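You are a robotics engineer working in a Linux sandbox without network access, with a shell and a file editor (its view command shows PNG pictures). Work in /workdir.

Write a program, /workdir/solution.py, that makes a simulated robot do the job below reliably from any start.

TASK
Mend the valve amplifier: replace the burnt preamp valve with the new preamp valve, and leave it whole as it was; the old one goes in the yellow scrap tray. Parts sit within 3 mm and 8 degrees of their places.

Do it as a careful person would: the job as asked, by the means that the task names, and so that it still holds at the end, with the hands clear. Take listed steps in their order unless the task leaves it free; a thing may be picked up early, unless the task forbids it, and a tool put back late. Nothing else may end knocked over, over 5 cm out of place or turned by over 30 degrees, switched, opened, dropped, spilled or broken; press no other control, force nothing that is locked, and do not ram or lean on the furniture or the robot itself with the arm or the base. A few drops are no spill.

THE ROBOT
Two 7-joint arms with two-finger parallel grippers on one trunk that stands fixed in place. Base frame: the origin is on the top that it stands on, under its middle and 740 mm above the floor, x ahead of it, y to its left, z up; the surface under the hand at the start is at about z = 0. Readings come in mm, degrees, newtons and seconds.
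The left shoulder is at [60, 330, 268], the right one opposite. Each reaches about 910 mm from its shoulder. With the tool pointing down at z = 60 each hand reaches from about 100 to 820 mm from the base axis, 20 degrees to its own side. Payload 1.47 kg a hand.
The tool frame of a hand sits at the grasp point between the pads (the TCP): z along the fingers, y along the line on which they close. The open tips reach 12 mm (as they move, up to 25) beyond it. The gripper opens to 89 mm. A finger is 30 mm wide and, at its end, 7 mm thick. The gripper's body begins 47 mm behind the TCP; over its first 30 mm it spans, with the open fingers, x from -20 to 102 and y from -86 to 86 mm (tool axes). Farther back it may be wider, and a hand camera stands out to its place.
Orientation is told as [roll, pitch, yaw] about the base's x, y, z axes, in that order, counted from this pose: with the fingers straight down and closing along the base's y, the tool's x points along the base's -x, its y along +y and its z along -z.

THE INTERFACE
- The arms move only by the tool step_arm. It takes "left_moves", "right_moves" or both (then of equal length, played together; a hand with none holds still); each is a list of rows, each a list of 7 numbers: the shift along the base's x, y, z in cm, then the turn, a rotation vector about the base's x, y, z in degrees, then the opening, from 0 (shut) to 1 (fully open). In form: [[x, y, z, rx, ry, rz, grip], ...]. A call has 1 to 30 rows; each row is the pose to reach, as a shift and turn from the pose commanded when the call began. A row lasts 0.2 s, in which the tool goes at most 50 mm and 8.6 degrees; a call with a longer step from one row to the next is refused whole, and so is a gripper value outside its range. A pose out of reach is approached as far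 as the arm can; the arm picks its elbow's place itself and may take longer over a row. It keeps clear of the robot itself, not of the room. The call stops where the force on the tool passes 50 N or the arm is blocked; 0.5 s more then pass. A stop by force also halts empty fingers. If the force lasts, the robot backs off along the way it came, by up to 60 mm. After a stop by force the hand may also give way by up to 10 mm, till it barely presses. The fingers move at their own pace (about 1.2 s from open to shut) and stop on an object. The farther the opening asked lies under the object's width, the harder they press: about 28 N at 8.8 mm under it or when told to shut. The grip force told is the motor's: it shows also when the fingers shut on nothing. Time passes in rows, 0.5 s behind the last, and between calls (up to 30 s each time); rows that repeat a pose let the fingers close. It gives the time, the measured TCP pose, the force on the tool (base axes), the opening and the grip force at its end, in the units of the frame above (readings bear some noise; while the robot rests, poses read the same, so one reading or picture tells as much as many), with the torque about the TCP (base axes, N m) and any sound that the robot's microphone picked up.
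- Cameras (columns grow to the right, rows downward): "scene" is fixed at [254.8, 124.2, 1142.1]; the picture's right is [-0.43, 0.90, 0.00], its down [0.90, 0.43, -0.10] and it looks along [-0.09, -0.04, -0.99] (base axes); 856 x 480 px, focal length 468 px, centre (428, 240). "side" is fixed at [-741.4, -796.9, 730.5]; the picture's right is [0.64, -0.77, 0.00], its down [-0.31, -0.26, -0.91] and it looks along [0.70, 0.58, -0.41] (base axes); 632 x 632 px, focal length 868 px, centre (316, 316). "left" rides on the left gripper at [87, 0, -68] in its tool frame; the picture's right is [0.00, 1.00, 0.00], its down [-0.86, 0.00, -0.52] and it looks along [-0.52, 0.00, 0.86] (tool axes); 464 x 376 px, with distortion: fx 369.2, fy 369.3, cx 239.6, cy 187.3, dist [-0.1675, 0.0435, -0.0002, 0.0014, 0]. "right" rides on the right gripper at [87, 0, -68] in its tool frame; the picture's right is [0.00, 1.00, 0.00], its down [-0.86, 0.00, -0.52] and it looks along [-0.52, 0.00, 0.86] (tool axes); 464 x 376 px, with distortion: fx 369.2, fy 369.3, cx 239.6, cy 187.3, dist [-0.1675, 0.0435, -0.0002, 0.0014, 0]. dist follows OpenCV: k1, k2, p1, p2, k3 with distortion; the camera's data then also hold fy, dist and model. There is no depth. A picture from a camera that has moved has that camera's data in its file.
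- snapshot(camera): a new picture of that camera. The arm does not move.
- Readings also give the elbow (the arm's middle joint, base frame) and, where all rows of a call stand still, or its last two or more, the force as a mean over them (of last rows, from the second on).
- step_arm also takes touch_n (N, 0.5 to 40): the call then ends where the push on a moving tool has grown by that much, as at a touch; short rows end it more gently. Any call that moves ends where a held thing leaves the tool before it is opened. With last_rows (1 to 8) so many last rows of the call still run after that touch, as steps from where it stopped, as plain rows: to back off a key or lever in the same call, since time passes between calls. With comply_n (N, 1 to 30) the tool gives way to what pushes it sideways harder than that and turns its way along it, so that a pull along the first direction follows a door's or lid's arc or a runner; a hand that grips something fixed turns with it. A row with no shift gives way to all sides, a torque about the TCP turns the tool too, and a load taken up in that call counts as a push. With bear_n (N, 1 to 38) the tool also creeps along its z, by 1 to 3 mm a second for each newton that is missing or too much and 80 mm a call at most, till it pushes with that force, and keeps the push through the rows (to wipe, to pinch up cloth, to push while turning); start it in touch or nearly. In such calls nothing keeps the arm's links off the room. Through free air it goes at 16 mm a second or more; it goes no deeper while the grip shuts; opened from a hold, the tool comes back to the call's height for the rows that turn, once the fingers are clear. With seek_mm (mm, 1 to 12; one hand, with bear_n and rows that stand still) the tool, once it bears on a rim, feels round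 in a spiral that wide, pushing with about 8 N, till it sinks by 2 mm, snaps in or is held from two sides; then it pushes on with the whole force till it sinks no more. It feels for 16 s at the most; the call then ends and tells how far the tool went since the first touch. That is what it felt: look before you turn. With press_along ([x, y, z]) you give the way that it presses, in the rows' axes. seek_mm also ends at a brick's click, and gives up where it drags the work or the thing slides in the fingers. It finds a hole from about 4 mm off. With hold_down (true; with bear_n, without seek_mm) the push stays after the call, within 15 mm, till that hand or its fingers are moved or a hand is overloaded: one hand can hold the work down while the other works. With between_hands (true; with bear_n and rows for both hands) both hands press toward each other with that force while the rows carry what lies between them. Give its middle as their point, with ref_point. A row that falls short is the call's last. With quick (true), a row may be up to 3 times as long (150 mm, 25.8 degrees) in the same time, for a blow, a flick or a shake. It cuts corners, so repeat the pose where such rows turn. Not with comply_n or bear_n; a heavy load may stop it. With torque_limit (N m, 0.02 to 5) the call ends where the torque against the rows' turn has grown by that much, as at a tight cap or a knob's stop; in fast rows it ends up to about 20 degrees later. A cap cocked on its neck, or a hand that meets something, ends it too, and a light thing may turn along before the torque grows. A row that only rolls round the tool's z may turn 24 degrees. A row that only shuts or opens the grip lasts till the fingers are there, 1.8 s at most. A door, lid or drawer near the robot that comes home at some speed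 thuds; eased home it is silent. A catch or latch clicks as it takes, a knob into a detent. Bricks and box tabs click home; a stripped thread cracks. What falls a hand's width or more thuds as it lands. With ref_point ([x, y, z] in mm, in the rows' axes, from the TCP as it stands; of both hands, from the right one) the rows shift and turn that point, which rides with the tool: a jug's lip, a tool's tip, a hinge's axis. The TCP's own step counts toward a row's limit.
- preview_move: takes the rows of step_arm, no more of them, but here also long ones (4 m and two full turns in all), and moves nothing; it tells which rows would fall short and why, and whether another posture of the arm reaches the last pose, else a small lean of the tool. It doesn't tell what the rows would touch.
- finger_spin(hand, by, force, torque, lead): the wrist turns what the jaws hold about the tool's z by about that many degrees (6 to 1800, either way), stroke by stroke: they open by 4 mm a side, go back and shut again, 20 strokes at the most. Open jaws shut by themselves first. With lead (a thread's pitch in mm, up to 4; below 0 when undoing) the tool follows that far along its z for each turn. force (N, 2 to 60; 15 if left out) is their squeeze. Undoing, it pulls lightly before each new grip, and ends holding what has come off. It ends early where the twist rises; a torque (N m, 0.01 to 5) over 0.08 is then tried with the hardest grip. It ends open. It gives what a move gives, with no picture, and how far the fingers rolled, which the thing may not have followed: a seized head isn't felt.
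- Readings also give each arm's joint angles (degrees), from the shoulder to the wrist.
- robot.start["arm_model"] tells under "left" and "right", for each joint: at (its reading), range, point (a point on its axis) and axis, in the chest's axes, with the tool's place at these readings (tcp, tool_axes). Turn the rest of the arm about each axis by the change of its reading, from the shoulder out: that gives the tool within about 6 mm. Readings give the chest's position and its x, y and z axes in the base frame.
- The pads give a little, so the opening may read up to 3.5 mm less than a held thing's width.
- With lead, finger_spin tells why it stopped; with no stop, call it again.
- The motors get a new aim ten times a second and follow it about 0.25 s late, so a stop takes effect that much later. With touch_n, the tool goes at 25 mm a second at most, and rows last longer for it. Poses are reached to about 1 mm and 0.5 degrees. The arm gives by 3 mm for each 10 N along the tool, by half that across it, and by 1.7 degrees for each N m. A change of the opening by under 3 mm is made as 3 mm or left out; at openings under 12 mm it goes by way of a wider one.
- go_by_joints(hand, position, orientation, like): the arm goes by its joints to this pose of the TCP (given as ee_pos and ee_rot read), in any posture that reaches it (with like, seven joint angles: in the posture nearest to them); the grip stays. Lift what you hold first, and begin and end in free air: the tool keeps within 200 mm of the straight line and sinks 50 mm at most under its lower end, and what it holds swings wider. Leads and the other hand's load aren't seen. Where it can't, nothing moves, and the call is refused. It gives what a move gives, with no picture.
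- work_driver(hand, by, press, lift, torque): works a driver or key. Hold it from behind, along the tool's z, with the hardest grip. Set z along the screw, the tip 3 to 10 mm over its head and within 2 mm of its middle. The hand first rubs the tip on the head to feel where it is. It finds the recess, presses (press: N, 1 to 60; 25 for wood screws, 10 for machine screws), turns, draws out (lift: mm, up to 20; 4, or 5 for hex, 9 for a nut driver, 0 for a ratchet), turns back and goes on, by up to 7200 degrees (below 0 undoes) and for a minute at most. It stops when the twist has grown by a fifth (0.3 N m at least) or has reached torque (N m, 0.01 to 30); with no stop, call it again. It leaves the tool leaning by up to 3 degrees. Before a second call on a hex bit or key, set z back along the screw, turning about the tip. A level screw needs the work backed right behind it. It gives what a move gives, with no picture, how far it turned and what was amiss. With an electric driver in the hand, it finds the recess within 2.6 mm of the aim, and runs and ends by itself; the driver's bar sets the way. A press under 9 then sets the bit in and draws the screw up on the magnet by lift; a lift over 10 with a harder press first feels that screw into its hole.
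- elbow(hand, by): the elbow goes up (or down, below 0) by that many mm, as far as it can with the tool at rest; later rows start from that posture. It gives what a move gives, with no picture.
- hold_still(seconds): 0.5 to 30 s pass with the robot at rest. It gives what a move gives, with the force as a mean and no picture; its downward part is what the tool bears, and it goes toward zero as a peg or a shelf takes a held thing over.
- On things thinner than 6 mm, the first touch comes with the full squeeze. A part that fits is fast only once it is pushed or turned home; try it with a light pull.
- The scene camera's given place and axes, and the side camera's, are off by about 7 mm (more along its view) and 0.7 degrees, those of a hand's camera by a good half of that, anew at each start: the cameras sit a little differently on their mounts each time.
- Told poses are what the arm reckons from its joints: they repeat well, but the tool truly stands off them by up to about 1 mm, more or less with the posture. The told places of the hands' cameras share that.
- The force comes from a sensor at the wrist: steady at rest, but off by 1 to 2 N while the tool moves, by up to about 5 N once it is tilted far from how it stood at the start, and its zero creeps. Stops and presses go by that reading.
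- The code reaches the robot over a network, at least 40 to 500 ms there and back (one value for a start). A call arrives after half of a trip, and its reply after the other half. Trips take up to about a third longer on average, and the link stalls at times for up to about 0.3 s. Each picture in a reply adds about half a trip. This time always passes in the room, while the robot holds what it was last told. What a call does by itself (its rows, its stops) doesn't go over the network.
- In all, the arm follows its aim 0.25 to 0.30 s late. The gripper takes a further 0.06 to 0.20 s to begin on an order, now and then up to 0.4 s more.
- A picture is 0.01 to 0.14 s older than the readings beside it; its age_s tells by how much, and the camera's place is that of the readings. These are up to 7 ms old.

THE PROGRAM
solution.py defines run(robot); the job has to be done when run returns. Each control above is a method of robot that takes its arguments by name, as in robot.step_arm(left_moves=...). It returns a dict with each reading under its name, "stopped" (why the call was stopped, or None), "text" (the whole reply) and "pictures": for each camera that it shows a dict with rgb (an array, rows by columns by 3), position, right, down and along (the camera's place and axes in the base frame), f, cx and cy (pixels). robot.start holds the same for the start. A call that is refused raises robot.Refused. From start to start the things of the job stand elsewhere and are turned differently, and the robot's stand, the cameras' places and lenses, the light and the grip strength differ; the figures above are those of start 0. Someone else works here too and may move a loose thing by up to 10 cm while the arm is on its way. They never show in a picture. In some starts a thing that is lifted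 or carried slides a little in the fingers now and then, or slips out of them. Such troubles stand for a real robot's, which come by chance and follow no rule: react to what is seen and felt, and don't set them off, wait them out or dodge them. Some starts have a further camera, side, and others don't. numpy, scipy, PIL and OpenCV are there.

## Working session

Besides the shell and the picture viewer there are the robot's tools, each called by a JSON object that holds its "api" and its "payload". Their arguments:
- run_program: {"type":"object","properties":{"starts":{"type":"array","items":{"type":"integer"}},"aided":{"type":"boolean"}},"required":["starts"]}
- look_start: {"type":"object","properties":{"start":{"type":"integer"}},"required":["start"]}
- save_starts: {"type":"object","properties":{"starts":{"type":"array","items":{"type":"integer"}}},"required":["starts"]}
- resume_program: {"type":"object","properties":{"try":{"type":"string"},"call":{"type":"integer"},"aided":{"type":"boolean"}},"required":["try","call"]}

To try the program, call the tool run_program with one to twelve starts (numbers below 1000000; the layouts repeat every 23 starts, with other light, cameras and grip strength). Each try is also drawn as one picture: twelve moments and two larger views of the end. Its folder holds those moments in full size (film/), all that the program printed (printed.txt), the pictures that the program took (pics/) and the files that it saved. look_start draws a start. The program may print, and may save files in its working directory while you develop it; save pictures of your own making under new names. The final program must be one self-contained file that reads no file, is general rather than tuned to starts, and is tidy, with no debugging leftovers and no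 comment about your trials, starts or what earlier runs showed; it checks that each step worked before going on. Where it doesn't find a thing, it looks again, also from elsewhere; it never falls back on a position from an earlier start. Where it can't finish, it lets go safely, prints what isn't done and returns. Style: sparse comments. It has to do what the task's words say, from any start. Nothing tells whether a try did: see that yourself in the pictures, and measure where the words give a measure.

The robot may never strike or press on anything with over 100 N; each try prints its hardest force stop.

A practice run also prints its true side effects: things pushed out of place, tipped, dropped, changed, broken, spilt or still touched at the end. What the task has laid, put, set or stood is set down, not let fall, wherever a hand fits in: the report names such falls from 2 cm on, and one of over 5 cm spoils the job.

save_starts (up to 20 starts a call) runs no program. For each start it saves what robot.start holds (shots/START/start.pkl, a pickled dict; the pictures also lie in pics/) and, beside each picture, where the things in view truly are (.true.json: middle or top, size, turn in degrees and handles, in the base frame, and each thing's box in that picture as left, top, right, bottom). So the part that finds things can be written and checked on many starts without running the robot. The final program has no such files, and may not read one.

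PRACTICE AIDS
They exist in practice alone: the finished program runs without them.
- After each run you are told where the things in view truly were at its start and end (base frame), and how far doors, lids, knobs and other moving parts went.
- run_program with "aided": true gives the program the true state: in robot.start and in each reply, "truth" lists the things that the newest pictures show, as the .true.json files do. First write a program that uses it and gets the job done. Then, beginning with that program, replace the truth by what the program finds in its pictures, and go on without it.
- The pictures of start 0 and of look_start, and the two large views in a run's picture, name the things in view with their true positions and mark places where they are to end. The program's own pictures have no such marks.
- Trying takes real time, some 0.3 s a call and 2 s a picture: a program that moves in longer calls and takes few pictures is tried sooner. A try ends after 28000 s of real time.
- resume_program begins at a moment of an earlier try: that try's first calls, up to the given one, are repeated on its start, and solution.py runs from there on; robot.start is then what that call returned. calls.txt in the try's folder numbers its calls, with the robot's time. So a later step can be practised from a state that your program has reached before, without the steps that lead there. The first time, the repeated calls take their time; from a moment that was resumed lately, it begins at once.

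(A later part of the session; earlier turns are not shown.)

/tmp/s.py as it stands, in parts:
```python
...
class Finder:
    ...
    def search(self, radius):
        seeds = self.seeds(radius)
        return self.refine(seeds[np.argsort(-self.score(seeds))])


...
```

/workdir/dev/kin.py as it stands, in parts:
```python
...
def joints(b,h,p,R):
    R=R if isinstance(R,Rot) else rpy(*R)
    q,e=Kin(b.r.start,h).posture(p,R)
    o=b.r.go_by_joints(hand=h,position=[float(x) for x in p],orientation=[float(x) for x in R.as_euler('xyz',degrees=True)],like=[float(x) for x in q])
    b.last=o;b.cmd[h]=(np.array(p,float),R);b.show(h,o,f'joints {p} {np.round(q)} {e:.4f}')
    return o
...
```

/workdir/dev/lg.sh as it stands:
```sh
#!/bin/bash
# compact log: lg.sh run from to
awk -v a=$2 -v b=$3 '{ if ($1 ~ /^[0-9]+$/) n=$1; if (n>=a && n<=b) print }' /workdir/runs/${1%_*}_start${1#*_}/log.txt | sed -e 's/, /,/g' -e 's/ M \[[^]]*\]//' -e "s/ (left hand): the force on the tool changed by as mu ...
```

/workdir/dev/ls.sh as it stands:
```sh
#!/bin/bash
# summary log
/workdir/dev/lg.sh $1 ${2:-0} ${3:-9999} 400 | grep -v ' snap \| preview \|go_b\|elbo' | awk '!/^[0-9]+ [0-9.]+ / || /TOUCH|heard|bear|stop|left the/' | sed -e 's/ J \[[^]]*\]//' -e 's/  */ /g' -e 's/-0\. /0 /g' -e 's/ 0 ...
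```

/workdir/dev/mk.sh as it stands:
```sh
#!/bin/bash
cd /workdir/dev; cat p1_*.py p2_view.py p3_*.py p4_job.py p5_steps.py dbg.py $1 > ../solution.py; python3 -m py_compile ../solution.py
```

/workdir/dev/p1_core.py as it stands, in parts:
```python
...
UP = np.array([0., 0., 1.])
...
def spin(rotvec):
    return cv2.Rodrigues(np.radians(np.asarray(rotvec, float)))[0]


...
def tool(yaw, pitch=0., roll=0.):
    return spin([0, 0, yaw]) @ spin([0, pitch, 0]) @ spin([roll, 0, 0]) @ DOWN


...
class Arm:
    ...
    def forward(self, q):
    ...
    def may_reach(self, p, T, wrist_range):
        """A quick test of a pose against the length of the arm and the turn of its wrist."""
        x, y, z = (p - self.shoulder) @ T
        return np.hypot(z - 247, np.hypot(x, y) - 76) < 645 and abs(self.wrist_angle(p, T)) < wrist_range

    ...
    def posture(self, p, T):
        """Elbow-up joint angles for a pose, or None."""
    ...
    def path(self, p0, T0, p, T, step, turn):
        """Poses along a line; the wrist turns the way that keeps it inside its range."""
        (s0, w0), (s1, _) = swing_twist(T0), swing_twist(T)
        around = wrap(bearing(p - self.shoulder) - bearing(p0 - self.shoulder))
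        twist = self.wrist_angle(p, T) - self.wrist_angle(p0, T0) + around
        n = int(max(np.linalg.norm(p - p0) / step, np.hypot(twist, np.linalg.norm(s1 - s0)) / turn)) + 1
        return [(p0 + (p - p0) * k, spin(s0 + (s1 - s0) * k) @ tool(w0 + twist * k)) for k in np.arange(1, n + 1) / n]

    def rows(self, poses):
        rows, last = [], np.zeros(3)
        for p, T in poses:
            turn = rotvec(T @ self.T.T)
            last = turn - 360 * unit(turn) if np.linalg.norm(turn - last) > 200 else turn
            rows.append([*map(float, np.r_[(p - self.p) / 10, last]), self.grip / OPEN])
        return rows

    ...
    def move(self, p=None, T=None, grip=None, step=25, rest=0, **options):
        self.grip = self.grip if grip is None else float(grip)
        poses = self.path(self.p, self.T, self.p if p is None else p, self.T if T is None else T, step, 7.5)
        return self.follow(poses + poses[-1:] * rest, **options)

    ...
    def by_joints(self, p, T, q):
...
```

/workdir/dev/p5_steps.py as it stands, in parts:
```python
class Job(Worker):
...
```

```bash
cd /workdir/dev; ./lg.sh 020_18 95 150 330 | grep -v snap | cut -c1-250 | head -50; echo; ./ls.sh 020_2 70
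```

```text
95 preview left hand would fall short: row 1,2,3,4,5,6,7,8,9,10,11,12,13 (row 1: the arm would meet the other arm; shor
96 preview left hand would fall short: row 1,2,3,4,5,6,7,8,9,10,11,12,13 (row 1: the arm would meet the other arm; shor
97 preview left hand would fall short: row 1,2,3,4,5,6,7,8,9,10,11,12,13,14 (row 1: the arm would meet the other arm; 
98 preview left hand would fall short: row 1,2,3,4,5,6,7,8,9,10,11,12,13,14,15,16,17,18,19,20 (row 1: the arm wo
99 preview left hand would fall short: row 2,3,4,5,6,7,8,9,10,11,12,13,14,15,16,17,18,19,20 (row 2: the arm would
100 preview left hand would fall short: row 1,2,3,4,5,6,7,8,9,10,11,12,13,14,15,16,17,18,19,20 (row 1: the arm wo
101 preview left hand would fall short: row 1,2,3,4,5,6,7,8,9,10,11,12,13,14,15,16,17,18,19,20,21,22 (row 1: th
102 preview left hand would fall short: row 2,3,4,5,6,7,8,9,10,11,12,13,14,15,16,17,18,19,20,21,22 (row 2: the a
103 preview left hand would fall short: row 1,2,3,4,5,6,7,8,9,10,11,12,13,14,15,16,17,18,19,20,21,22 (row 1: th
104 preview left hand would fall short: row 1,2,3,4,5,6,7,8,9,10,11,12,13,14,15,16,17,18,19,20,21,22,23,24 (r
105 preview left hand would fall short: row 2,3,4,5,6,7,8,9,10,11,12,13,14,15,16,17,18,19,20,21,22,23,24 (row 
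106 preview left hand would fall short: row 1,2,3,4,5,6,7,8,9,10,11,12,13,14,15,16,17,18,19,20,21,22,23,24 (r
107 preview left hand would fall short: row 1,2,3,4,5,6,7,8,9,10,11,12,13,14,15,16,17,18,19,20,21,22,23,24,2
108 preview left hand would fall short: row 2,3,4,5,6,7,8,9,10,11,12,13,14,15,16,17,18,19,20,21,22,23,24,25,
109 preview left hand would fall short: row 1,2,3,4,5,6,7,8,9,10,11,12,13,14,15,16,17,18,19,20,21,22,23,24,2
110 preview left hand would fall short: row 2,3,4,5,6,7,8,9,10,11,12,13,14,15,16,17,18,19,20,21,22,23,24,25,
111 preview left hand would fall short: row 2,3,4,5,6,7,8,9,10,11,12,13,14,15,16,17,18,19,20,21,22,23,24,25,
112 preview left hand would fall short: row 1,2,3,4,5,6,7,8,9,10,11,12,13,14,15,16,17,18,19,20,21,22,23,24,2
113 preview left hand would fall short: row 1,2,3,4,5,6,7,8,9,10,11,12,13,14,15 (row 1: the arm would meet the other a
114 preview left hand would fall short: row 1,2,3,4,5,6,7,8,9,10,11,12,13,14,15 (row 1: the arm would meet the other a
115 preview left hand would fall short: row 1,2,3,4,5,6,7,8,9,10,11,12,13,14,15 (row 1: the arm would meet the other a
lead [  23.42 -219.6     0.    191.36   90.  ] 3.74
117 129.7 [79.4,-181.1,125.8] [0.1,0.3,-55.0] F [0.2,0.4,0.6] w 50.8 J [88,15,0,115,0,49,-147]  
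120 132.1 [-17.4,-206.4,105.4] [0.1,-0.1,-14.9] F [0.4,-0.3,0.3] w 50.8 J [102,21,-4,109,1,48,-98]  
123 135.9 [-21.3,-212.2,126.1] [-0.1,0.0,80.1] F [0.2,-0.4,0.6] w 50.8 J [112,21,-15,106,7,52,-6]  
125 preview left hand would fall short: row 2,3,4,5,6,7,8 (row 2: the arm would meet the other arm; short by 28.0 mm and 8.0 d
126 preview left hand would fall short: row 1,2,3,4,5,6,7,8,9 (row 1: the arm would meet the other arm; short by 15.0 mm and
127 preview left hand would fall short: row 3,4,5,6,7,8 (row 3: the arm would meet the other arm; short by 12.0 mm and 10.0 deg
128 preview left hand would fall short: row 2,3,4,5,6,7,8,9,10 (row 2: the arm would meet the other arm; short by 17.0 mm an
129 preview left hand would fall short: row 1,2,3,4,5,6,7,8,9,10 (row 1: the arm would meet the other arm; short by 19.0 mm
130 preview left hand would fall short: row 3,4,5,6,7,8,9,10 (row 3: the arm would meet the other arm; short by 5.0 mm and 7.
131 preview left hand would fall short: row 2,3,4,5,6,7,8,9 (row 2: the arm would meet the other arm; short by 25.0 mm and 2.
132 preview left hand would fall short: row 1,2,3,4,5,6 (row 1: the arm would meet the other arm; short by 8.0 mm and 2.0 degre
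133 preview left hand would fall short: row 1,2,3,4,5,6,7,8,9,10 (row 1: the arm would meet the other arm; short by 20.0 mm
134 preview left hand would fall short: row 2,3,4,5,6,7,8,9,10,11,12 (row 2: the arm would meet the other arm; short by 11
135 preview left hand would fall short: row 1,2,3,4,5,6,7,8,9,10,11,12 (row 1: the arm would meet the other arm; short by
136 preview left hand would fall short: row 3,4,5,6,7,8,9,10,11,12 (row 3: the arm would meet the other arm; short by 3.0 m
137 preview left hand would fall short: row 2,3,4,5,6,7,8,9,10,11,12,13,14,15,16,17,18,19 (row 2: the arm would mee
138 preview left hand would fall short: row 1,2,3,4,5,6,7,8,9,10,11,12,13,14,15,16,17,18,19 (row 1: the arm would 
139 preview left hand would fall short: row 3,4,5,6,7,8,9,10,11,12,13,14,15,16,17,18,19 (row 3: the arm would meet t
140 preview left hand would fall short: row 2,3,4,5,6,7,8,9,10,11,12,13,14,15,16,17,18,19,20,21 (row 2: the arm w
141 preview left hand would fall short: row 1,2,3,4,5,6,7,8,9,10,11,12,13,14,15,16,17,18,19,20,21 (row 1: the ar
142 preview left hand would fall short: row 3,4,5,6,7,8,9,10,11,12,13,14,15,16,17,18,19,20,21 (row 3: the arm woul
143 preview left hand would fall short: row 2,3,4,5,6,7,8,9,10,11,12,13,14,15,16,17,18 (row 2: the arm would meet th
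144 preview left hand would fall short: row 4,5,6,7,8,9,10,11,12,13,14,15,16,17,18 (row 4: the arm would meet the othe
145 preview left hand would fall short: row 2,3,4,5,6,7,8,9,10,11,12,13,14,15,16,17,18 (row 2: the arm would meet th
146 preview left hand would fall short: row 3,4,5,6,7,8,9,10,11,12,13,14,15,16,17,18,19,20 (row 3: the arm would me
147 preview left hand would fall short: row 4,5,6,7,8,9,10,11,12,13,14,15,16,17,18,19,20 (row 4: the arm would meet 
148 preview left hand would fall short: row 2,3,4,5,6,7,8,9,10,11,12,13,14,15,16,17,18,19,20 (row 2: the arm would
found [  22.64 -219.88    0.    186.26   90.  ] 1.87 | T [35.0,-217.0,10.0] 95.0 90

tray 0.9150139 [ 267. -282. 0.] 2.0
found [ 264.02 -278.3 4. 3.69 0 ] 2.12
lead [ 116.09 -219.61 12. 7.08 0 ] 3.77
found [ 116.51 -219.42 12. 3.51 0 ] 3.15 | T [115.0,-221.0,39.0] 76.0 0
stripe [0.11 0.57 0.01 0.05] 6 | T [115.0,-221.0,39.0] 76.0 0
grasp 17.46 18 [ 116.51 -219.42 60. ] [ 0 0 -170.57]
sight [ 0.58 -1.85 0 ] 4.56 | T [115.0,-221.0,39.0] 76.0 0
stripe [0.81] 8 | T [115.0,-220.0,39.0] 76.0 0
refit new valve 1 [ 0.29 0 0 0 0 -0.78] 1.0 | T [115.0,-220.0,39.0] 76.0 0
refit socket 1 [ 0.03 0.16 0 0 0. 0 ] 1.0 | T [135.0,126.0,132.0] -91.0 0
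stripe [0.74] 0 | T [135.0,126.0,132.0] -91.0 0
refit new valve 1 [0 0 -0.12 0 0 1.03] 0.75 | T [135.0,126.0,132.0] -91.0 0
132 224.1 [135.4,126.7,117.3] [-0.2,0.2,22.7] F [-0.6,0.2,0.2] w 20.8 {'touch_n': 4} ["stopped in row 6 TOUCH
133 226.9 [135.3,126.3,109.8] [0.2,0.3,22.7] F [-4.4,6.0,14.1] w 20.8 {'bear_n': 15} ['heard: snap']
stripe [0.76] 358 | T [135.0,126.0,89.0] -90.0 0
refit new valve 1 [0 0 0.1 0 0. 0.5] 0.75 | T [135.0,126.0,89.0] -90.0 0
off [0 0 0.1] -1.5 0.75 | T [135.0,126.0,89.0] -90.0 0
grasp 14.02 18 [326.6 246.11 51.2 ] [ 0 0. 60.32]
refit shield 1 [-0.35 0.14 0 0 0 0 ] 0.92 | T [328.0,247.0,29.0] -30.0 0
refit shield 1 [ 0.65 -0.18 0 0 0 0 ] 0.93 | T [328.0,247.0,29.0] -30.0 0
refit socket 1 [ 0.37 0.59 0 0. 0 0 ] 1.0 | T [136.0,127.0,161.0] -90.0 0
refit shield 1 [ 0.48 -0.08 -0.43 -0.19 1.77 0 ] 0.98 | T [136.0,127.0,161.0] -90.0 0
155 264.9 [134.8,126.3,118.5] [0.0,0.0,0.2] F [-0.9,0.3,0.2] w 26.0 {'touch_n': 4} ["stopped in row 22 TOUCH
156 267.8 [136.0,125.1,117.8] [0.6,-0.1,0.2] F [-0.9,6.8,16.8] w 26.0 {'bear_n': 17} 
157 270.6 [134.3,126.2,110.7] [0.2,-0.1,0.3] F [-5.6,11.1,22.3] w 26.0 {'bear_n': 21} ['heard: snap']
refit shield 1 [-0.16 -0.26 0.04 0 0 0 ] 1.0 | T [135.0,126.0,89.0] -93.0 0
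off [-0.16 -0.26 0.04] -0.0 1.0 | T [135.0,126.0,89.0] -93.0 0
grasp 0.06 18 [254.56 530.62 116.4 ] [ 0 0. 90.32]
refit cage 1 [-0.4 -0.39 0 0 0 -0.14] 0.83 | T [254.0,531.0,55.0] -90.0 0
refit cage 1 [-0.08 0.05 0 0 0 0.21] 0.32 | T [254.0,531.0,55.0] -90.0 0
refit cage 1 [-0.06 -0.07 -0.08 0.43 2.1 -1.09] 0.54 | T [135.0,71.0,214.0] -90.0 0
178 311.9 [135.4,69.6,195.3] [0.6,-2.1,89.5] F [0.0,-0.3,-2.5] w 12.0 {'touch_n': 4} ["stopped in row 4 TOUCH
179 333.4 [135.5,69.9,177.2] [-0.2,-2.7,90.7] F [1.1,-0.6,2.3] w 12.0 {'bear_n': 6,'seek_mm': 3} ['the left tool went since the first touch: [-0.2,-0.1,-0.2]']
180 334.7 [135.5,69.9,177.3] [-0.2,-2.6,90.7] F [0.0,-0.2,-1.6] w 12.0 {'touch_n': 4} ["stopped in row 2 TOUCH
181 337.6 [135.6,69.6,176.2] [-0.4,-2.7,90.8] F [0.1,4.1,18.5] w 12.0 {'bear_n': 22} ['heard: snap']
refit cage 1 [-0.03 0.29 -0.26 0 0 0.29] 0.94 | T [135.0,70.0,115.0] -90.0 0
off [-0.03 0.29 -0.26] 0.29 0.94 | T [135.0,70.0,115.0] -90.0 0
```

```bash
cd /workdir/dev; cat > a5.py <<'E'

def run(robot):
    import re
    job=Job(robot); arm=job.arm; out=open('log.txt','w')
    C=np.array([60,-330,0.])
    def first_fail(poses):
        t=robot.preview_move(left_moves=arm.rows(poses))['text']
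        if 'every row is in reach' in t: return None,''
        m=re.search(r'row (\d+): ([^;]*);',t); return (int(m.group(1))-1,m.group(2)) if m else (0,t[:80])
    for qs in ([[100., -30, -100, 95, 0, 70, -90], [150, -10, -168, 80, 0, 75, -90]],[[100., -30, -100, 95, 0, 70, -90],[60,-30,-60,95,0,70,-90]],[[20,-30,0,110,0,80,-90]],[[-60,-10,0,100,0,80,-90]]):
        for q in np.array(qs,float): ok=job.other.by_joints(*job.other.forward(q)[:2],q)
        print('RIGHT',ok,job.other.joints.round(),job.other.pos.round(),file=out)
        p,T=np.array([120,-100,330.]),tool(90); arm.by_joints(p,T,arm.posture(p,T))
        for th in (120,90,45):
          for cam in (0,90,-90):
            res=[]
            for h in (30,130,230):
                d=np.array([np.cos(np.radians(th)),np.sin(np.radians(th)),0]); T=tool(th+cam+180)
                if not arm.may_reach(C+d*200+UP*h,T,165): res.append('x'); continue
                pre=arm.path(arm.p,arm.T,C+d*230+UP*330,T,200,30)+[(C+d*230+UP*h,T)]
                R=np.arange(210,59,-10)
                i,why=first_fail(pre+[(C+d*r+UP*h,T) for r in R])
                res.append('all' if i is None else f'pre{i} {why[-20:]}' if i<len(pre) else f'{R[i-len(pre)]} {why[-9:]}')
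            print(th,cam,res,file=out,flush=True)
E
./mk.sh a5.py
```

```text
(no output)
```

{"api": "run_program", "payload": {"starts": [18], "aided": true}}

```text
start 18: the program ran to its end; ended at 30 s after 106 calls; force stops 0; side effects: none; picture: runs/021_start18/film.png
truly, at the start (base frame, mm): new preamp valve middle [35.0, -217.0, 10.0], turned 95.0 degrees; valve cage middle [135.0, 20.0, 115.0], turned -90.0 degrees; yellow scrap tray top [265.0, -332.0, 4.0], turned 90.0 degrees; amplifier leaflet middle [447.0, 123.0, 133.0], turned -94.0 degrees; valve amplifier middle [158.0, 20.0, 59.0], turned -90.0 degrees
truly, at the end (base frame, mm): new preamp valve middle [35.0, -217.0, 10.0], turned 95.0 degrees; valve cage middle [135.0, 20.0, 115.0], turned -90.0 degrees; yellow scrap tray top [265.0, -332.0, 4.0], turned 90.0 degrees; valve amplifier middle [158.0, 20.0, 59.0], turned -90.0 degrees; spare valve board middle [126.0, -211.0, 11.0], turned -80.0 degrees; blue mini plug middle [374.0, -152.0, 5.0], turned 90.0 degrees; blue mini plug middle [374.0, -188.0, 5.0], turned 90.0 degrees; yellow scrap tray middle [265.0, -332.0, 13.0], turned -90.0 degrees; blue mini plug middle [374.0, -222.0, 5.0], turned 90.0 degrees; blue mini plug middle [374.0, -258.0, 5.0], turned 90.0 degrees
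```

```bash
cat /workdir/runs/021_start18/log.txt
```

```text
RIGHT True [ 142.  -11. -158.   79.   -2.   76.  -89.] [ 611. -516.  409.]
120 0 ["120 ot's body", '120 other arm', '100 other arm']
120 90 ["160 ot's body", '150 other arm', '150 other arm']
120 -90 ["160 ot's body", '150 other arm', '150 other arm']
90 0 ['x', 'x', 'x']
90 90 ["140 ot's body", '150 other arm', '150 other arm']
90 -90 ["140 ot's body", '150 other arm', '150 other arm']
45 0 ["110 ot's body", '120 other arm', '110 other arm']
45 90 ["150 ot's body", '140 other arm', '150 other arm']
45 -90 ["150 ot's body", '140 other arm', '150 other arm']
RIGHT True [ 59. -30. -60.  95.   0.  70. -90.] [ 548. -414.  508.]
120 0 ['150 other arm', '170 other arm', '150 other arm']
120 90 ["160 ot's body", '160 other arm', '180 other arm']
120 -90 ["160 ot's body", '160 other arm', '180 other arm']
90 0 ['x', 'x', 'x']
90 90 ["140 ot's body", '150 other arm', '150 other arm']
90 -90 ["140 ot's body", '150 other arm', '150 other arm']
45 0 ["110 ot's body", '120 other arm', '100 other arm']
45 90 ["150 ot's body", '150 other arm', '150 other arm']
45 -90 ["150 ot's body", '150 other arm', '150 other arm']
RIGHT True [ 20. -30.  -0. 110.  -0.  80. -90.] [ 415. -200.  478.]
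120 0 ['170 other arm', '180 other arm', '190 other arm']
120 90 ['pre3 d meet the other arm', 'pre3 d meet the other arm', 'pre3 d meet the other arm']
120 -90 ['pre5 d meet the other arm', 'pre5 d meet the other arm', 'pre5 d meet the other arm']
90 0 ['x', 'x', 'x']
90 90 ['160 other arm', '170 other arm', '200 other arm']
90 -90 ['160 other arm', '170 other arm', '200 other arm']
45 0 ["110 ot's body", '120 other arm', '100 other arm']
45 90 ["150 ot's body", '150 other arm', '140 other arm']
45 -90 ["150 ot's body", '150 other arm', '140 other arm']
RIGHT True [-56. -10.  -3. 100.  -1.  80. -89.] [ 292. -729.  413.]
120 0 ["120 ot's body", '120 other arm', '120 other arm']
120 90 ["160 ot's body", '150 other arm', '140 other arm']
120 -90 ["160 ot's body", '150 other arm', '140 other arm']
90 0 ['x', 'x', 'x']
90 90 ["140 ot's body", '150 other arm', '150 other arm']
90 -90 ["140 ot's body", '150 other arm', '160 other arm']
45 0 ['170 other arm', '180 other arm', '190 other arm']
45 90 ['170 other arm', '170 other arm', '210 other arm']
45 -90 ['170 other arm', '180 other arm', '210 other arm']
```

```bash
cd /workdir/dev; grep -v "snap" /workdir/runs/020_start18/log.txt | sed -e 's/left hand would fall short: //' -e 's/, /,/g' | awk '/^found/{n++} n>=2' | cut -c1-150 | head -50; grep -v preview /workdir/runs/020_start18/log.txt | tail -32 | cut -c1-200
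```

```text
found [  22.64 -219.88    0.    186.26   90.  ] 1.87 | T [35.0,-217.0,10.0] 95.0 90
149 step l t 145.7 [-21.4,-212.0,126.2] [-0.1,0.0,80.1] F [0.5,0.0,0.7] M [0.0,0.09,-0.01] w 38.8 J [112,21,-15,106,7,52,-6]  
150 preview row 10,11,12 (row 10: the arm would meet the robot's body; short by 17.0 mm and 7.0 degree
151 preview row 10,11,12 (row 10: the arm would meet the robot's body; short by 20.0 mm and 6.0 degree
152 preview row 8,9,10,11,12 (row 8: the arm would meet the robot's body; short by 9.0 mm and 5.0 de
153 preview row 2,3,4,5,6,7,8,9,10,11,12,13,14,15,16,17 (row 2: the arm would meet the ot
154 preview row 1,2,3,4,5,6,7,8,9,10,11,12,13,14,15,16,17 (row 1: the arm would meet the
155 preview row 3,4,5,6,7,8,9,10,11,12,13,14,15,16,17 (row 3: the arm would meet the other
156 preview row 11,12,13 (row 11: the arm would meet the robot's body; short by 15.0 mm and 1.0 degree
157 preview row 11,12,13 (row 11: the arm would meet the robot's body; short by 13.0 mm and 1.0 degree
158 preview row 10,11,12,13 (row 10: the arm would meet the robot's body; short by 12.0 mm and 5.0 de
159 preview row 2,3,4,5,6,7,8,9,10,11,12,13,14,15,16,17 (row 2: the arm would meet the ot
160 preview row 1,2,3,4,5,6,7,8,9,10,11,12,13,14,15,16,17 (row 1: the arm would meet the
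161 preview row 3,4,5,6,7,8,9,10,11,12,13,14,15,16,17 (row 3: the arm would meet the other
162 preview row 9,10,11,12 (row 9: the arm would meet the robot's body; short by 9.0 mm and 4.0 degre
163 preview row 9,10,11,12 (row 9: the arm would meet the robot's body; short by 5.0 mm and 2.0 degre
164 preview row 7,8,9,10,11,12 (row 7: the arm would meet the robot's body; short by 7.0 mm and 4.0
165 preview row 1,2,3,4,5,6,7,8,9,10,11,12,13,14,15,16,17 (row 1: the arm would meet the
166 preview row 2,3,4,5,6,7,8,9,10,11,12,13,14,15,16,17 (row 2: the arm would meet the ot
167 preview row 3,4,5,6,7,8,9,10,11,12,13,14,15,16,17 (row 3: the arm would meet the other
TROUBLE the new valve is out of reach | T [35.0,-217.0,10.0] 95.0 90
168 step l t 151.5 [-20.9,-211.6,226.1] [-0.1,0.0,80.1] F [0.6,-0.1,0.3] M [0.0,0.1,-0.01] w 38.8 J [114,15,-17,98,5,66,-4]  
169 step l t 152.7 [-20.7,-211.7,226.3] [-0.1,0.0,80.1] F [0.1,0.0,0.5] M [-0.02,0.03,-0.01] w 50.8 J [114,15,-17,98,5,66,-4]  
170 preview row 2,3,4,5,6,7,8,9,10,11,12,13,14,15,16,17,18,19 (row 2: the arm would mee
171 preview row 2,3,4,5,6,7,8,9,10,11,12,13,14,15,16,17,18,19 (row 2: the arm would mee
172 preview row 3,4,5,6,7,8,9,10,11,12,13,14,15,16,17,18,19 (row 3: the arm would meet t
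173 preview row 3,4,5,6,7,8,9,10,11,12,13,14,15,16,17,18,19,20,21 (row 3: the arm woul
174 preview row 2,3,4,5,6,7,8,9,10,11,12,13,14,15,16,17,18,19,20,21 (row 2: the arm w
175 preview row 4,5,6,7,8,9,10,11,12,13,14,15,16,17,18,19,20,21 (row 4: the arm would m
176 preview row 3,4,5,6,7,8,9,10,11,12 (row 3: the arm would meet the other arm; short by 19.0 
177 preview row 2,3,4,5,6,7,8,9,10,11,12 (row 2: the arm would meet the other arm; short by 35
178 preview row 4,5,6,7,8,9,10,11,12 (row 4: the arm would meet the other arm; short by 10.0 mm 
179 preview row 3,4,5,6,7,8,9,10,11,12,13,14,15,16,17,18 (row 3: the arm would meet the o
180 preview row 5,6,7,8,9,10,11,12,13,14,15,16,17,18 (row 5: the arm would meet the other a
181 preview row 2,3,4,5,6,7,8,9,10,11,12,13,14,15,16,17,18 (row 2: the arm would meet th
182 preview row 2,3,4,5,6,7,8,9,10 (row 2: the arm would meet the other arm; short by 7.0 mm and
183 preview row 1,2,3,4,5,6,7,8,9,10 (row 1: the arm would meet the other arm; short by 9.0 mm 
184 preview row 3,4,5,6,7,8,9,10 (row 3: the arm would meet the other arm; short by 5.0 mm and 3.
185 preview row 4,5,6,7,8,9,10,11,12,13,14,15,16,17,18,19,20 (row 4: the arm would meet 
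186 preview row 5,6,7,8,9,10,11,12,13,14,15,16,17,18,19,20 (row 5: the arm would meet the
187 preview row 2,3,4,5,6,7,8,9,10,11,12,13,14,15,16,17,18,19,20 (row 2: the arm would
188 preview row 2,3,4,5,6,7,8 (row 2: the arm would meet the other arm; short by 20.0 mm and 5.0 d
189 preview row 2,3,4,5,6,7,8,9 (row 2: the arm would meet the other arm; short by 37.0 mm and 5.
190 preview row 3,4,5,6,7,8 (row 3: the arm would meet the other arm; short by 17.0 mm and 7.0 degr
191 preview row 2,3,4,5,6,7,8 (row 2: the arm would meet the other arm; short by 35.0 mm and 4.0 d
192 preview row 2,3,4,5,6,7 (row 2: the arm would meet the other arm; short by 35.0 mm and 7.0 degr
193 preview row 2,3,4,5,6,7,8,9,10,11 (row 2: the arm would meet the other arm; short by 26.0 m
195 step l t 158.4 [-21.5,-212.9,126.3] [-0.1,0.0,80.1] F [0.1,-0.3,0.5] M [0.04,0.02,-0.01] w 50.8 J [113,22,-17,106,7,52,-6]  
198 step l t 161.8 [-18.8,-222.7,105.2] [0.0,-0.2,-0.1] F [0.3,0.2,0.4] M [-0.04,0.05,-0.01] w 50.8 J [102,24,-5,105,2,50,-83]  
201 step l t 164.2 [15.8,-204.3,126.8] [0.0,0.1,-45.2] F [0.1,-0.3,0.4] M [0.03,0.02,0.0] w 50.8 J [96,19,-2,109,0,51,-131]  
196 snap new_valve_near
198 step l t 161.8 [-18.8, -222.7, 105.2] [0.0, -0.2, -0.1] F [0.3, 0.2, 0.4] M [-0.04, 0.05, -0.01] w 50.8 J [102, 24, -5, 105, 2, 50, -83]  
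199 snap new_valve_near
201 step l t 164.2 [15.8, -204.3, 126.8] [0.0, 0.1, -45.2] F [0.1, -0.3, 0.4] M [0.03, 0.02, 0.0] w 50.8 J [96, 19, -2, 109, 0, 51, -131]  
202 snap new_valve_near
found [  22.99 -219.23    0.    185.06   90.  ] 3.35 | T [35.0, -217.0, 10.0] 95.0 90
203 step l t 168.3 [15.8, -204.1, 126.9] [0.0, 0.0, -45.1] F [0.2, -0.1, 0.3] M [0.01, 0.02, 0.0] w 38.8 J [96, 18, -2, 109, 0, 51, -131]  
TROUBLE the new valve is out of reach | T [35.0, -217.0, 10.0] 95.0 90
222 step l t 173.1 [15.6, -204.2, 138.1] [-0.1, 0.0, -45.1] F [0.0, 0.2, 0.5] M [-0.03, -0.01, -0.01] w 38.8 J [96, 18, -1, 109, 0, 52, -130]  ['left hand out of reach, approached as far as the arm ca
223 step l t 174.3 [15.6, -204.2, 138.0] [-0.1, 0.0, -45.1] F [-0.1, 0.3, 0.2] M [-0.05, -0.02, 0.0] w 50.8 J [96, 18, -1, 109, 0, 52, -130]  
225 step l t 175.8 [79.1, -181.2, 126.1] [-0.1, 0.0, -55.0] F [0.2, 0.1, 0.3] M [-0.02, 0.02, -0.01] w 50.8 J [89, 14, -1, 116, 0, 49, -147]  
226 snap new_valve_near
228 step l t 178.1 [-17.3, -207.2, 105.4] [0.2, 0.0, -15.0] F [0.1, 0.1, 0.4] M [0.0, 0.02, 0.0] w 50.8 J [102, 22, -4, 109, 2, 49, -98]  
229 snap new_valve_near
231 step l t 182.0 [-21.7, -213.8, 125.8] [0.0, 0.0, 80.0] F [0.3, 0.2, 0.6] M [-0.03, 0.04, 0.0] w 50.8 J [112, 22, -15, 106, 7, 52, -6]  
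232 snap new_valve_near
found [  23.09 -218.97    0.    187.08   90.  ] 1.76 | T [35.0, -217.0, 10.0] 95.0 90
257 step l t 189.2 [-21.7, -213.7, 125.7] [0.0, 0.0, 79.9] F [0.3, 0.4, 0.7] M [-0.06, 0.04, 0.01] w 38.8 J [112, 22, -15, 106, 7, 52, -6]  
TROUBLE the new valve is out of reach | T [35.0, -217.0, 10.0] 95.0 90
282 step l t 195.7 [-21.2, -213.2, 226.0] [0.0, 0.0, 80.0] F [0.1, 0.2, 0.0] M [-0.04, 0.02, -0.02] w 38.8 J [114, 16, -18, 97, 5, 67, -5]  
283 step l t 197.0 [-21.4, -213.3, 226.2] [0.0, 0.0, 80.0] F [0.3, 0.1, 0.1] M [-0.03, 0.03, -0.01] w 50.8 J [114, 16, -18, 97, 5, 67, -5]  
309 step l t 202.8 [-21.4, -212.8, 125.6] [0.0, 0.0, 79.9] F [0.5, 0.4, 0.5] M [-0.06, 0.08, 0.0] w 50.8 J [112, 21, -15, 106, 7, 52, -6]  
310 snap new_valve_near
312 step l t 206.2 [-18.7, -221.4, 105.1] [0.1, 0.0, 0.1] F [0.4, 0.0, 0.1] M [-0.01, 0.06, 0.0] w 50.8 J [103, 24, -5, 105, 3, 50, -83]  
313 snap new_valve_near
315 step l t 208.6 [16.3, -202.8, 126.2] [-0.1, -0.1, -44.9] F [0.0, 0.1, 0.1] M [-0.03, -0.01, 0.0] w 50.8 J [93, 18, 0, 110, 0, 50, -130]  
316 snap new_valve_near
found [  22.72 -219.02    0.    185.31   90.  ] 3.05 | T [35.0, -217.0, 10.0] 95.0 90
317 step l t 211.9 [16.3, -202.7, 125.9] [-0.1, -0.1, -44.9] F [0.1, 0.2, 0.4] M [-0.03, 0.0, 0.0] w 38.8 J [93, 18, 0, 110, 0, 50, -129]  
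TROUBLE the new valve is out of reach | T [35.0, -217.0, 10.0] 95.0 90
336 step l t 218.0 [16.2, -202.4, 225.8] [-0.1, -0.1, -44.9] F [0.3, 0.0, 0.3] M [-0.01, 0.03, 0.0] w 38.8 J [92, 12, 2, 102, 0, 65, -129]  
337 step l t 219.4 [16.5, -202.9, 319.5] [-0.1, -0.1, -44.9] F [0.3, 0.3, 0.1] M [-0.04, 0.04, -0.01] w 38.8 J [96, 11, -1, 88, 0, 80, -130]  
```

```bash
cd /workdir/dev; cat > a5.py <<'E'

def run(robot):
    import re
    job=Job(robot); arm=job.arm; out=open('log.txt','w')
    def first_fail(poses):
        t=robot.preview_move(left_moves=arm.rows(poses))['text']
        if 'every row is in reach' in t: return None,''
        m=re.search(r'row (\d+): ([^;]*);',t); return (int(m.group(1))-1,m.group(2)) if m else (0,t[:80])
    for q in np.array([[100., -30, -100, 95, 0, 70, -90], [150, -10, -168, 80, 0, 75, -90]]): ok=job.other.by_joints(*job.other.forward(q)[:2],q)
    p,T=np.array([60,-130,300.]),tool(90); arm.by_joints(p,T,arm.posture(p,T))
    for grip in (88,32):
      arm.move(grip=grip)
      for yaw in (5,185,-45,-85,95):
        for pitch in (0,-22,-44) if grip==32 else (0,):
            res=[]
            for roll in (0,-7.5,-15,-30):
              r=[]
              for z in (32,74):
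                T=spin([roll,0,0])@spin([0,pitch,0])@tool(yaw)
                pre=arm.path(arm.p,arm.T,np.array([32,-160,200.]),T,200,30)+[(np.array([32,-170.,z]),T)]
                Y=np.arange(-175,-256,-5)
                i,why=first_fail(pre+[(np.array([32.,y,z]),T) for y in Y])
                r.append('all' if i is None else f'pre{i}{why[-4:]}' if i<len(pre) else f'{Y[i-len(pre)]}{why[-4:]}')
              res.append(r)
            print(grip,yaw,pitch,res,file=out,flush=True)
E
./mk.sh a5.py
```

```text
(no output)
```

{"api": "run_program", "payload": {"starts": [18]}}

```text
start 18: the program ran to its end; ended at 29 s after 165 calls; force stops 0; side effects: none; picture: runs/022_start18/film.png
truly, at the start (base frame, mm): new preamp valve middle [35.0, -217.0, 10.0], turned 95.0 degrees; valve cage middle [135.0, 20.0, 115.0], turned -90.0 degrees; yellow scrap tray top [265.0, -332.0, 4.0], turned 90.0 degrees; amplifier leaflet middle [447.0, 123.0, 133.0], turned -94.0 degrees; valve amplifier middle [158.0, 20.0, 59.0], turned -90.0 degrees
truly, at the end (base frame, mm): new preamp valve middle [35.0, -217.0, 10.0], turned 95.0 degrees; valve cage middle [135.0, 20.0, 115.0], turned -90.0 degrees; yellow scrap tray top [265.0, -332.0, 4.0], turned 90.0 degrees; spare valve board middle [126.0, -211.0, 11.0], turned -80.0 degrees; valve amplifier middle [158.0, 20.0, 59.0], turned -90.0 degrees; yellow scrap tray middle [265.0, -332.0, 13.0], turned -90.0 degrees; blue mini plug middle [374.0, -152.0, 5.0], turned 90.0 degrees; blue mini plug middle [374.0, -188.0, 5.0], turned 90.0 degrees; blue mini plug middle [374.0, -222.0, 5.0], turned 90.0 degrees; blue mini plug middle [374.0, -258.0, 5.0], turned 90.0 degrees
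```

```bash
cat /workdir/runs/022_start18/log.txt
```

```text
88 5 0 [['-180body', '-185body'], ['-195body', '-195body'], ['-205body', '-205body'], ['-215body', '-215body']]
88 185 0 [['-180body', '-185body'], ['-195body', '-195body'], ['-205body', '-205body'], ['-215body', '-215body']]
88 -45 0 [['-220 arm', '-220 arm'], ['-225body', '-220body'], ['-220body', '-220body'], ['-225body', '-225body']]
88 -85 0 [['-215body', '-215body'], ['-225body', '-225body'], ['-240body', '-240body'], ['pre6body', '-250body']]
88 95 0 [['pre0 arm', 'pre0 arm'], ['pre1 arm', 'pre1 arm'], ['-190body', '-185 arm'], ['-220body', '-220 arm']]
32 5 0 [['-200body', '-205body'], ['-205body', '-210body'], ['-215body', '-220body'], ['-230body', '-230body']]
32 5 -22 [['-200body', '-210body'], ['-205body', '-215body'], ['pre2body', 'pre2body'], ['pre2body', 'pre2body']]
32 5 -44 [['-205body', '-220body'], ['-210body', '-225body'], ['pre2body', 'pre2body'], ['pre1body', 'pre1body']]
32 185 0 [['-200body', '-205body'], ['-205body', '-210body'], ['-215body', '-220body'], ['-230body', '-230body']]
32 185 -22 [['-200body', '-210body'], ['-205body', '-215body'], ['pre3body', 'pre3body'], ['pre3body', 'pre3body']]
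32 185 -44 [['-205body', '-220body'], ['-210body', '-225body'], ['pre2body', 'pre2body'], ['pre2body', 'pre2body']]
32 -45 0 [['-220 arm', '-220 arm'], ['-230body', '-230body'], ['-240body', '-235body'], ['-235body', '-230body']]
32 -45 -22 [['-225body', '-225body'], ['-235body', '-235body'], ['pre4body', 'pre4body'], ['pre4body', 'pre4body']]
32 -45 -44 [['-235body', '-235body'], ['-240body', '-235body'], ['pre3body', 'pre3body'], ['pre3body', 'pre3body']]
32 -85 0 [['-215body', '-215body'], ['-225body', '-225body'], ['-240body', '-240body'], ['pre6body', '-240body']]
32 -85 -22 [['-220body', '-220body'], ['-235body', '-235body'], ['pre5body', 'pre5body'], ['pre5body', 'pre5body']]
32 -85 -44 [['-240body', '-250body'], ['-250body', '-245body'], ['pre4body', 'pre4body'], ['pre3body', 'pre3body']]
32 95 0 [['pre0 arm', 'pre0 arm'], ['pre1 arm', 'pre1 arm'], ['-190body', '-185 arm'], ['-220body', '-220 arm']]
32 95 -22 [['pre1 arm', 'pre1 arm'], ['-180body', '-185body'], ['pre0body', 'pre0body'], ['pre1body', 'pre1body']]
32 95 -44 [['-180body', '-195body'], ['-195body', '-205body'], ['pre1body', 'pre1body'], ['pre1body', 'pre1body']]
```

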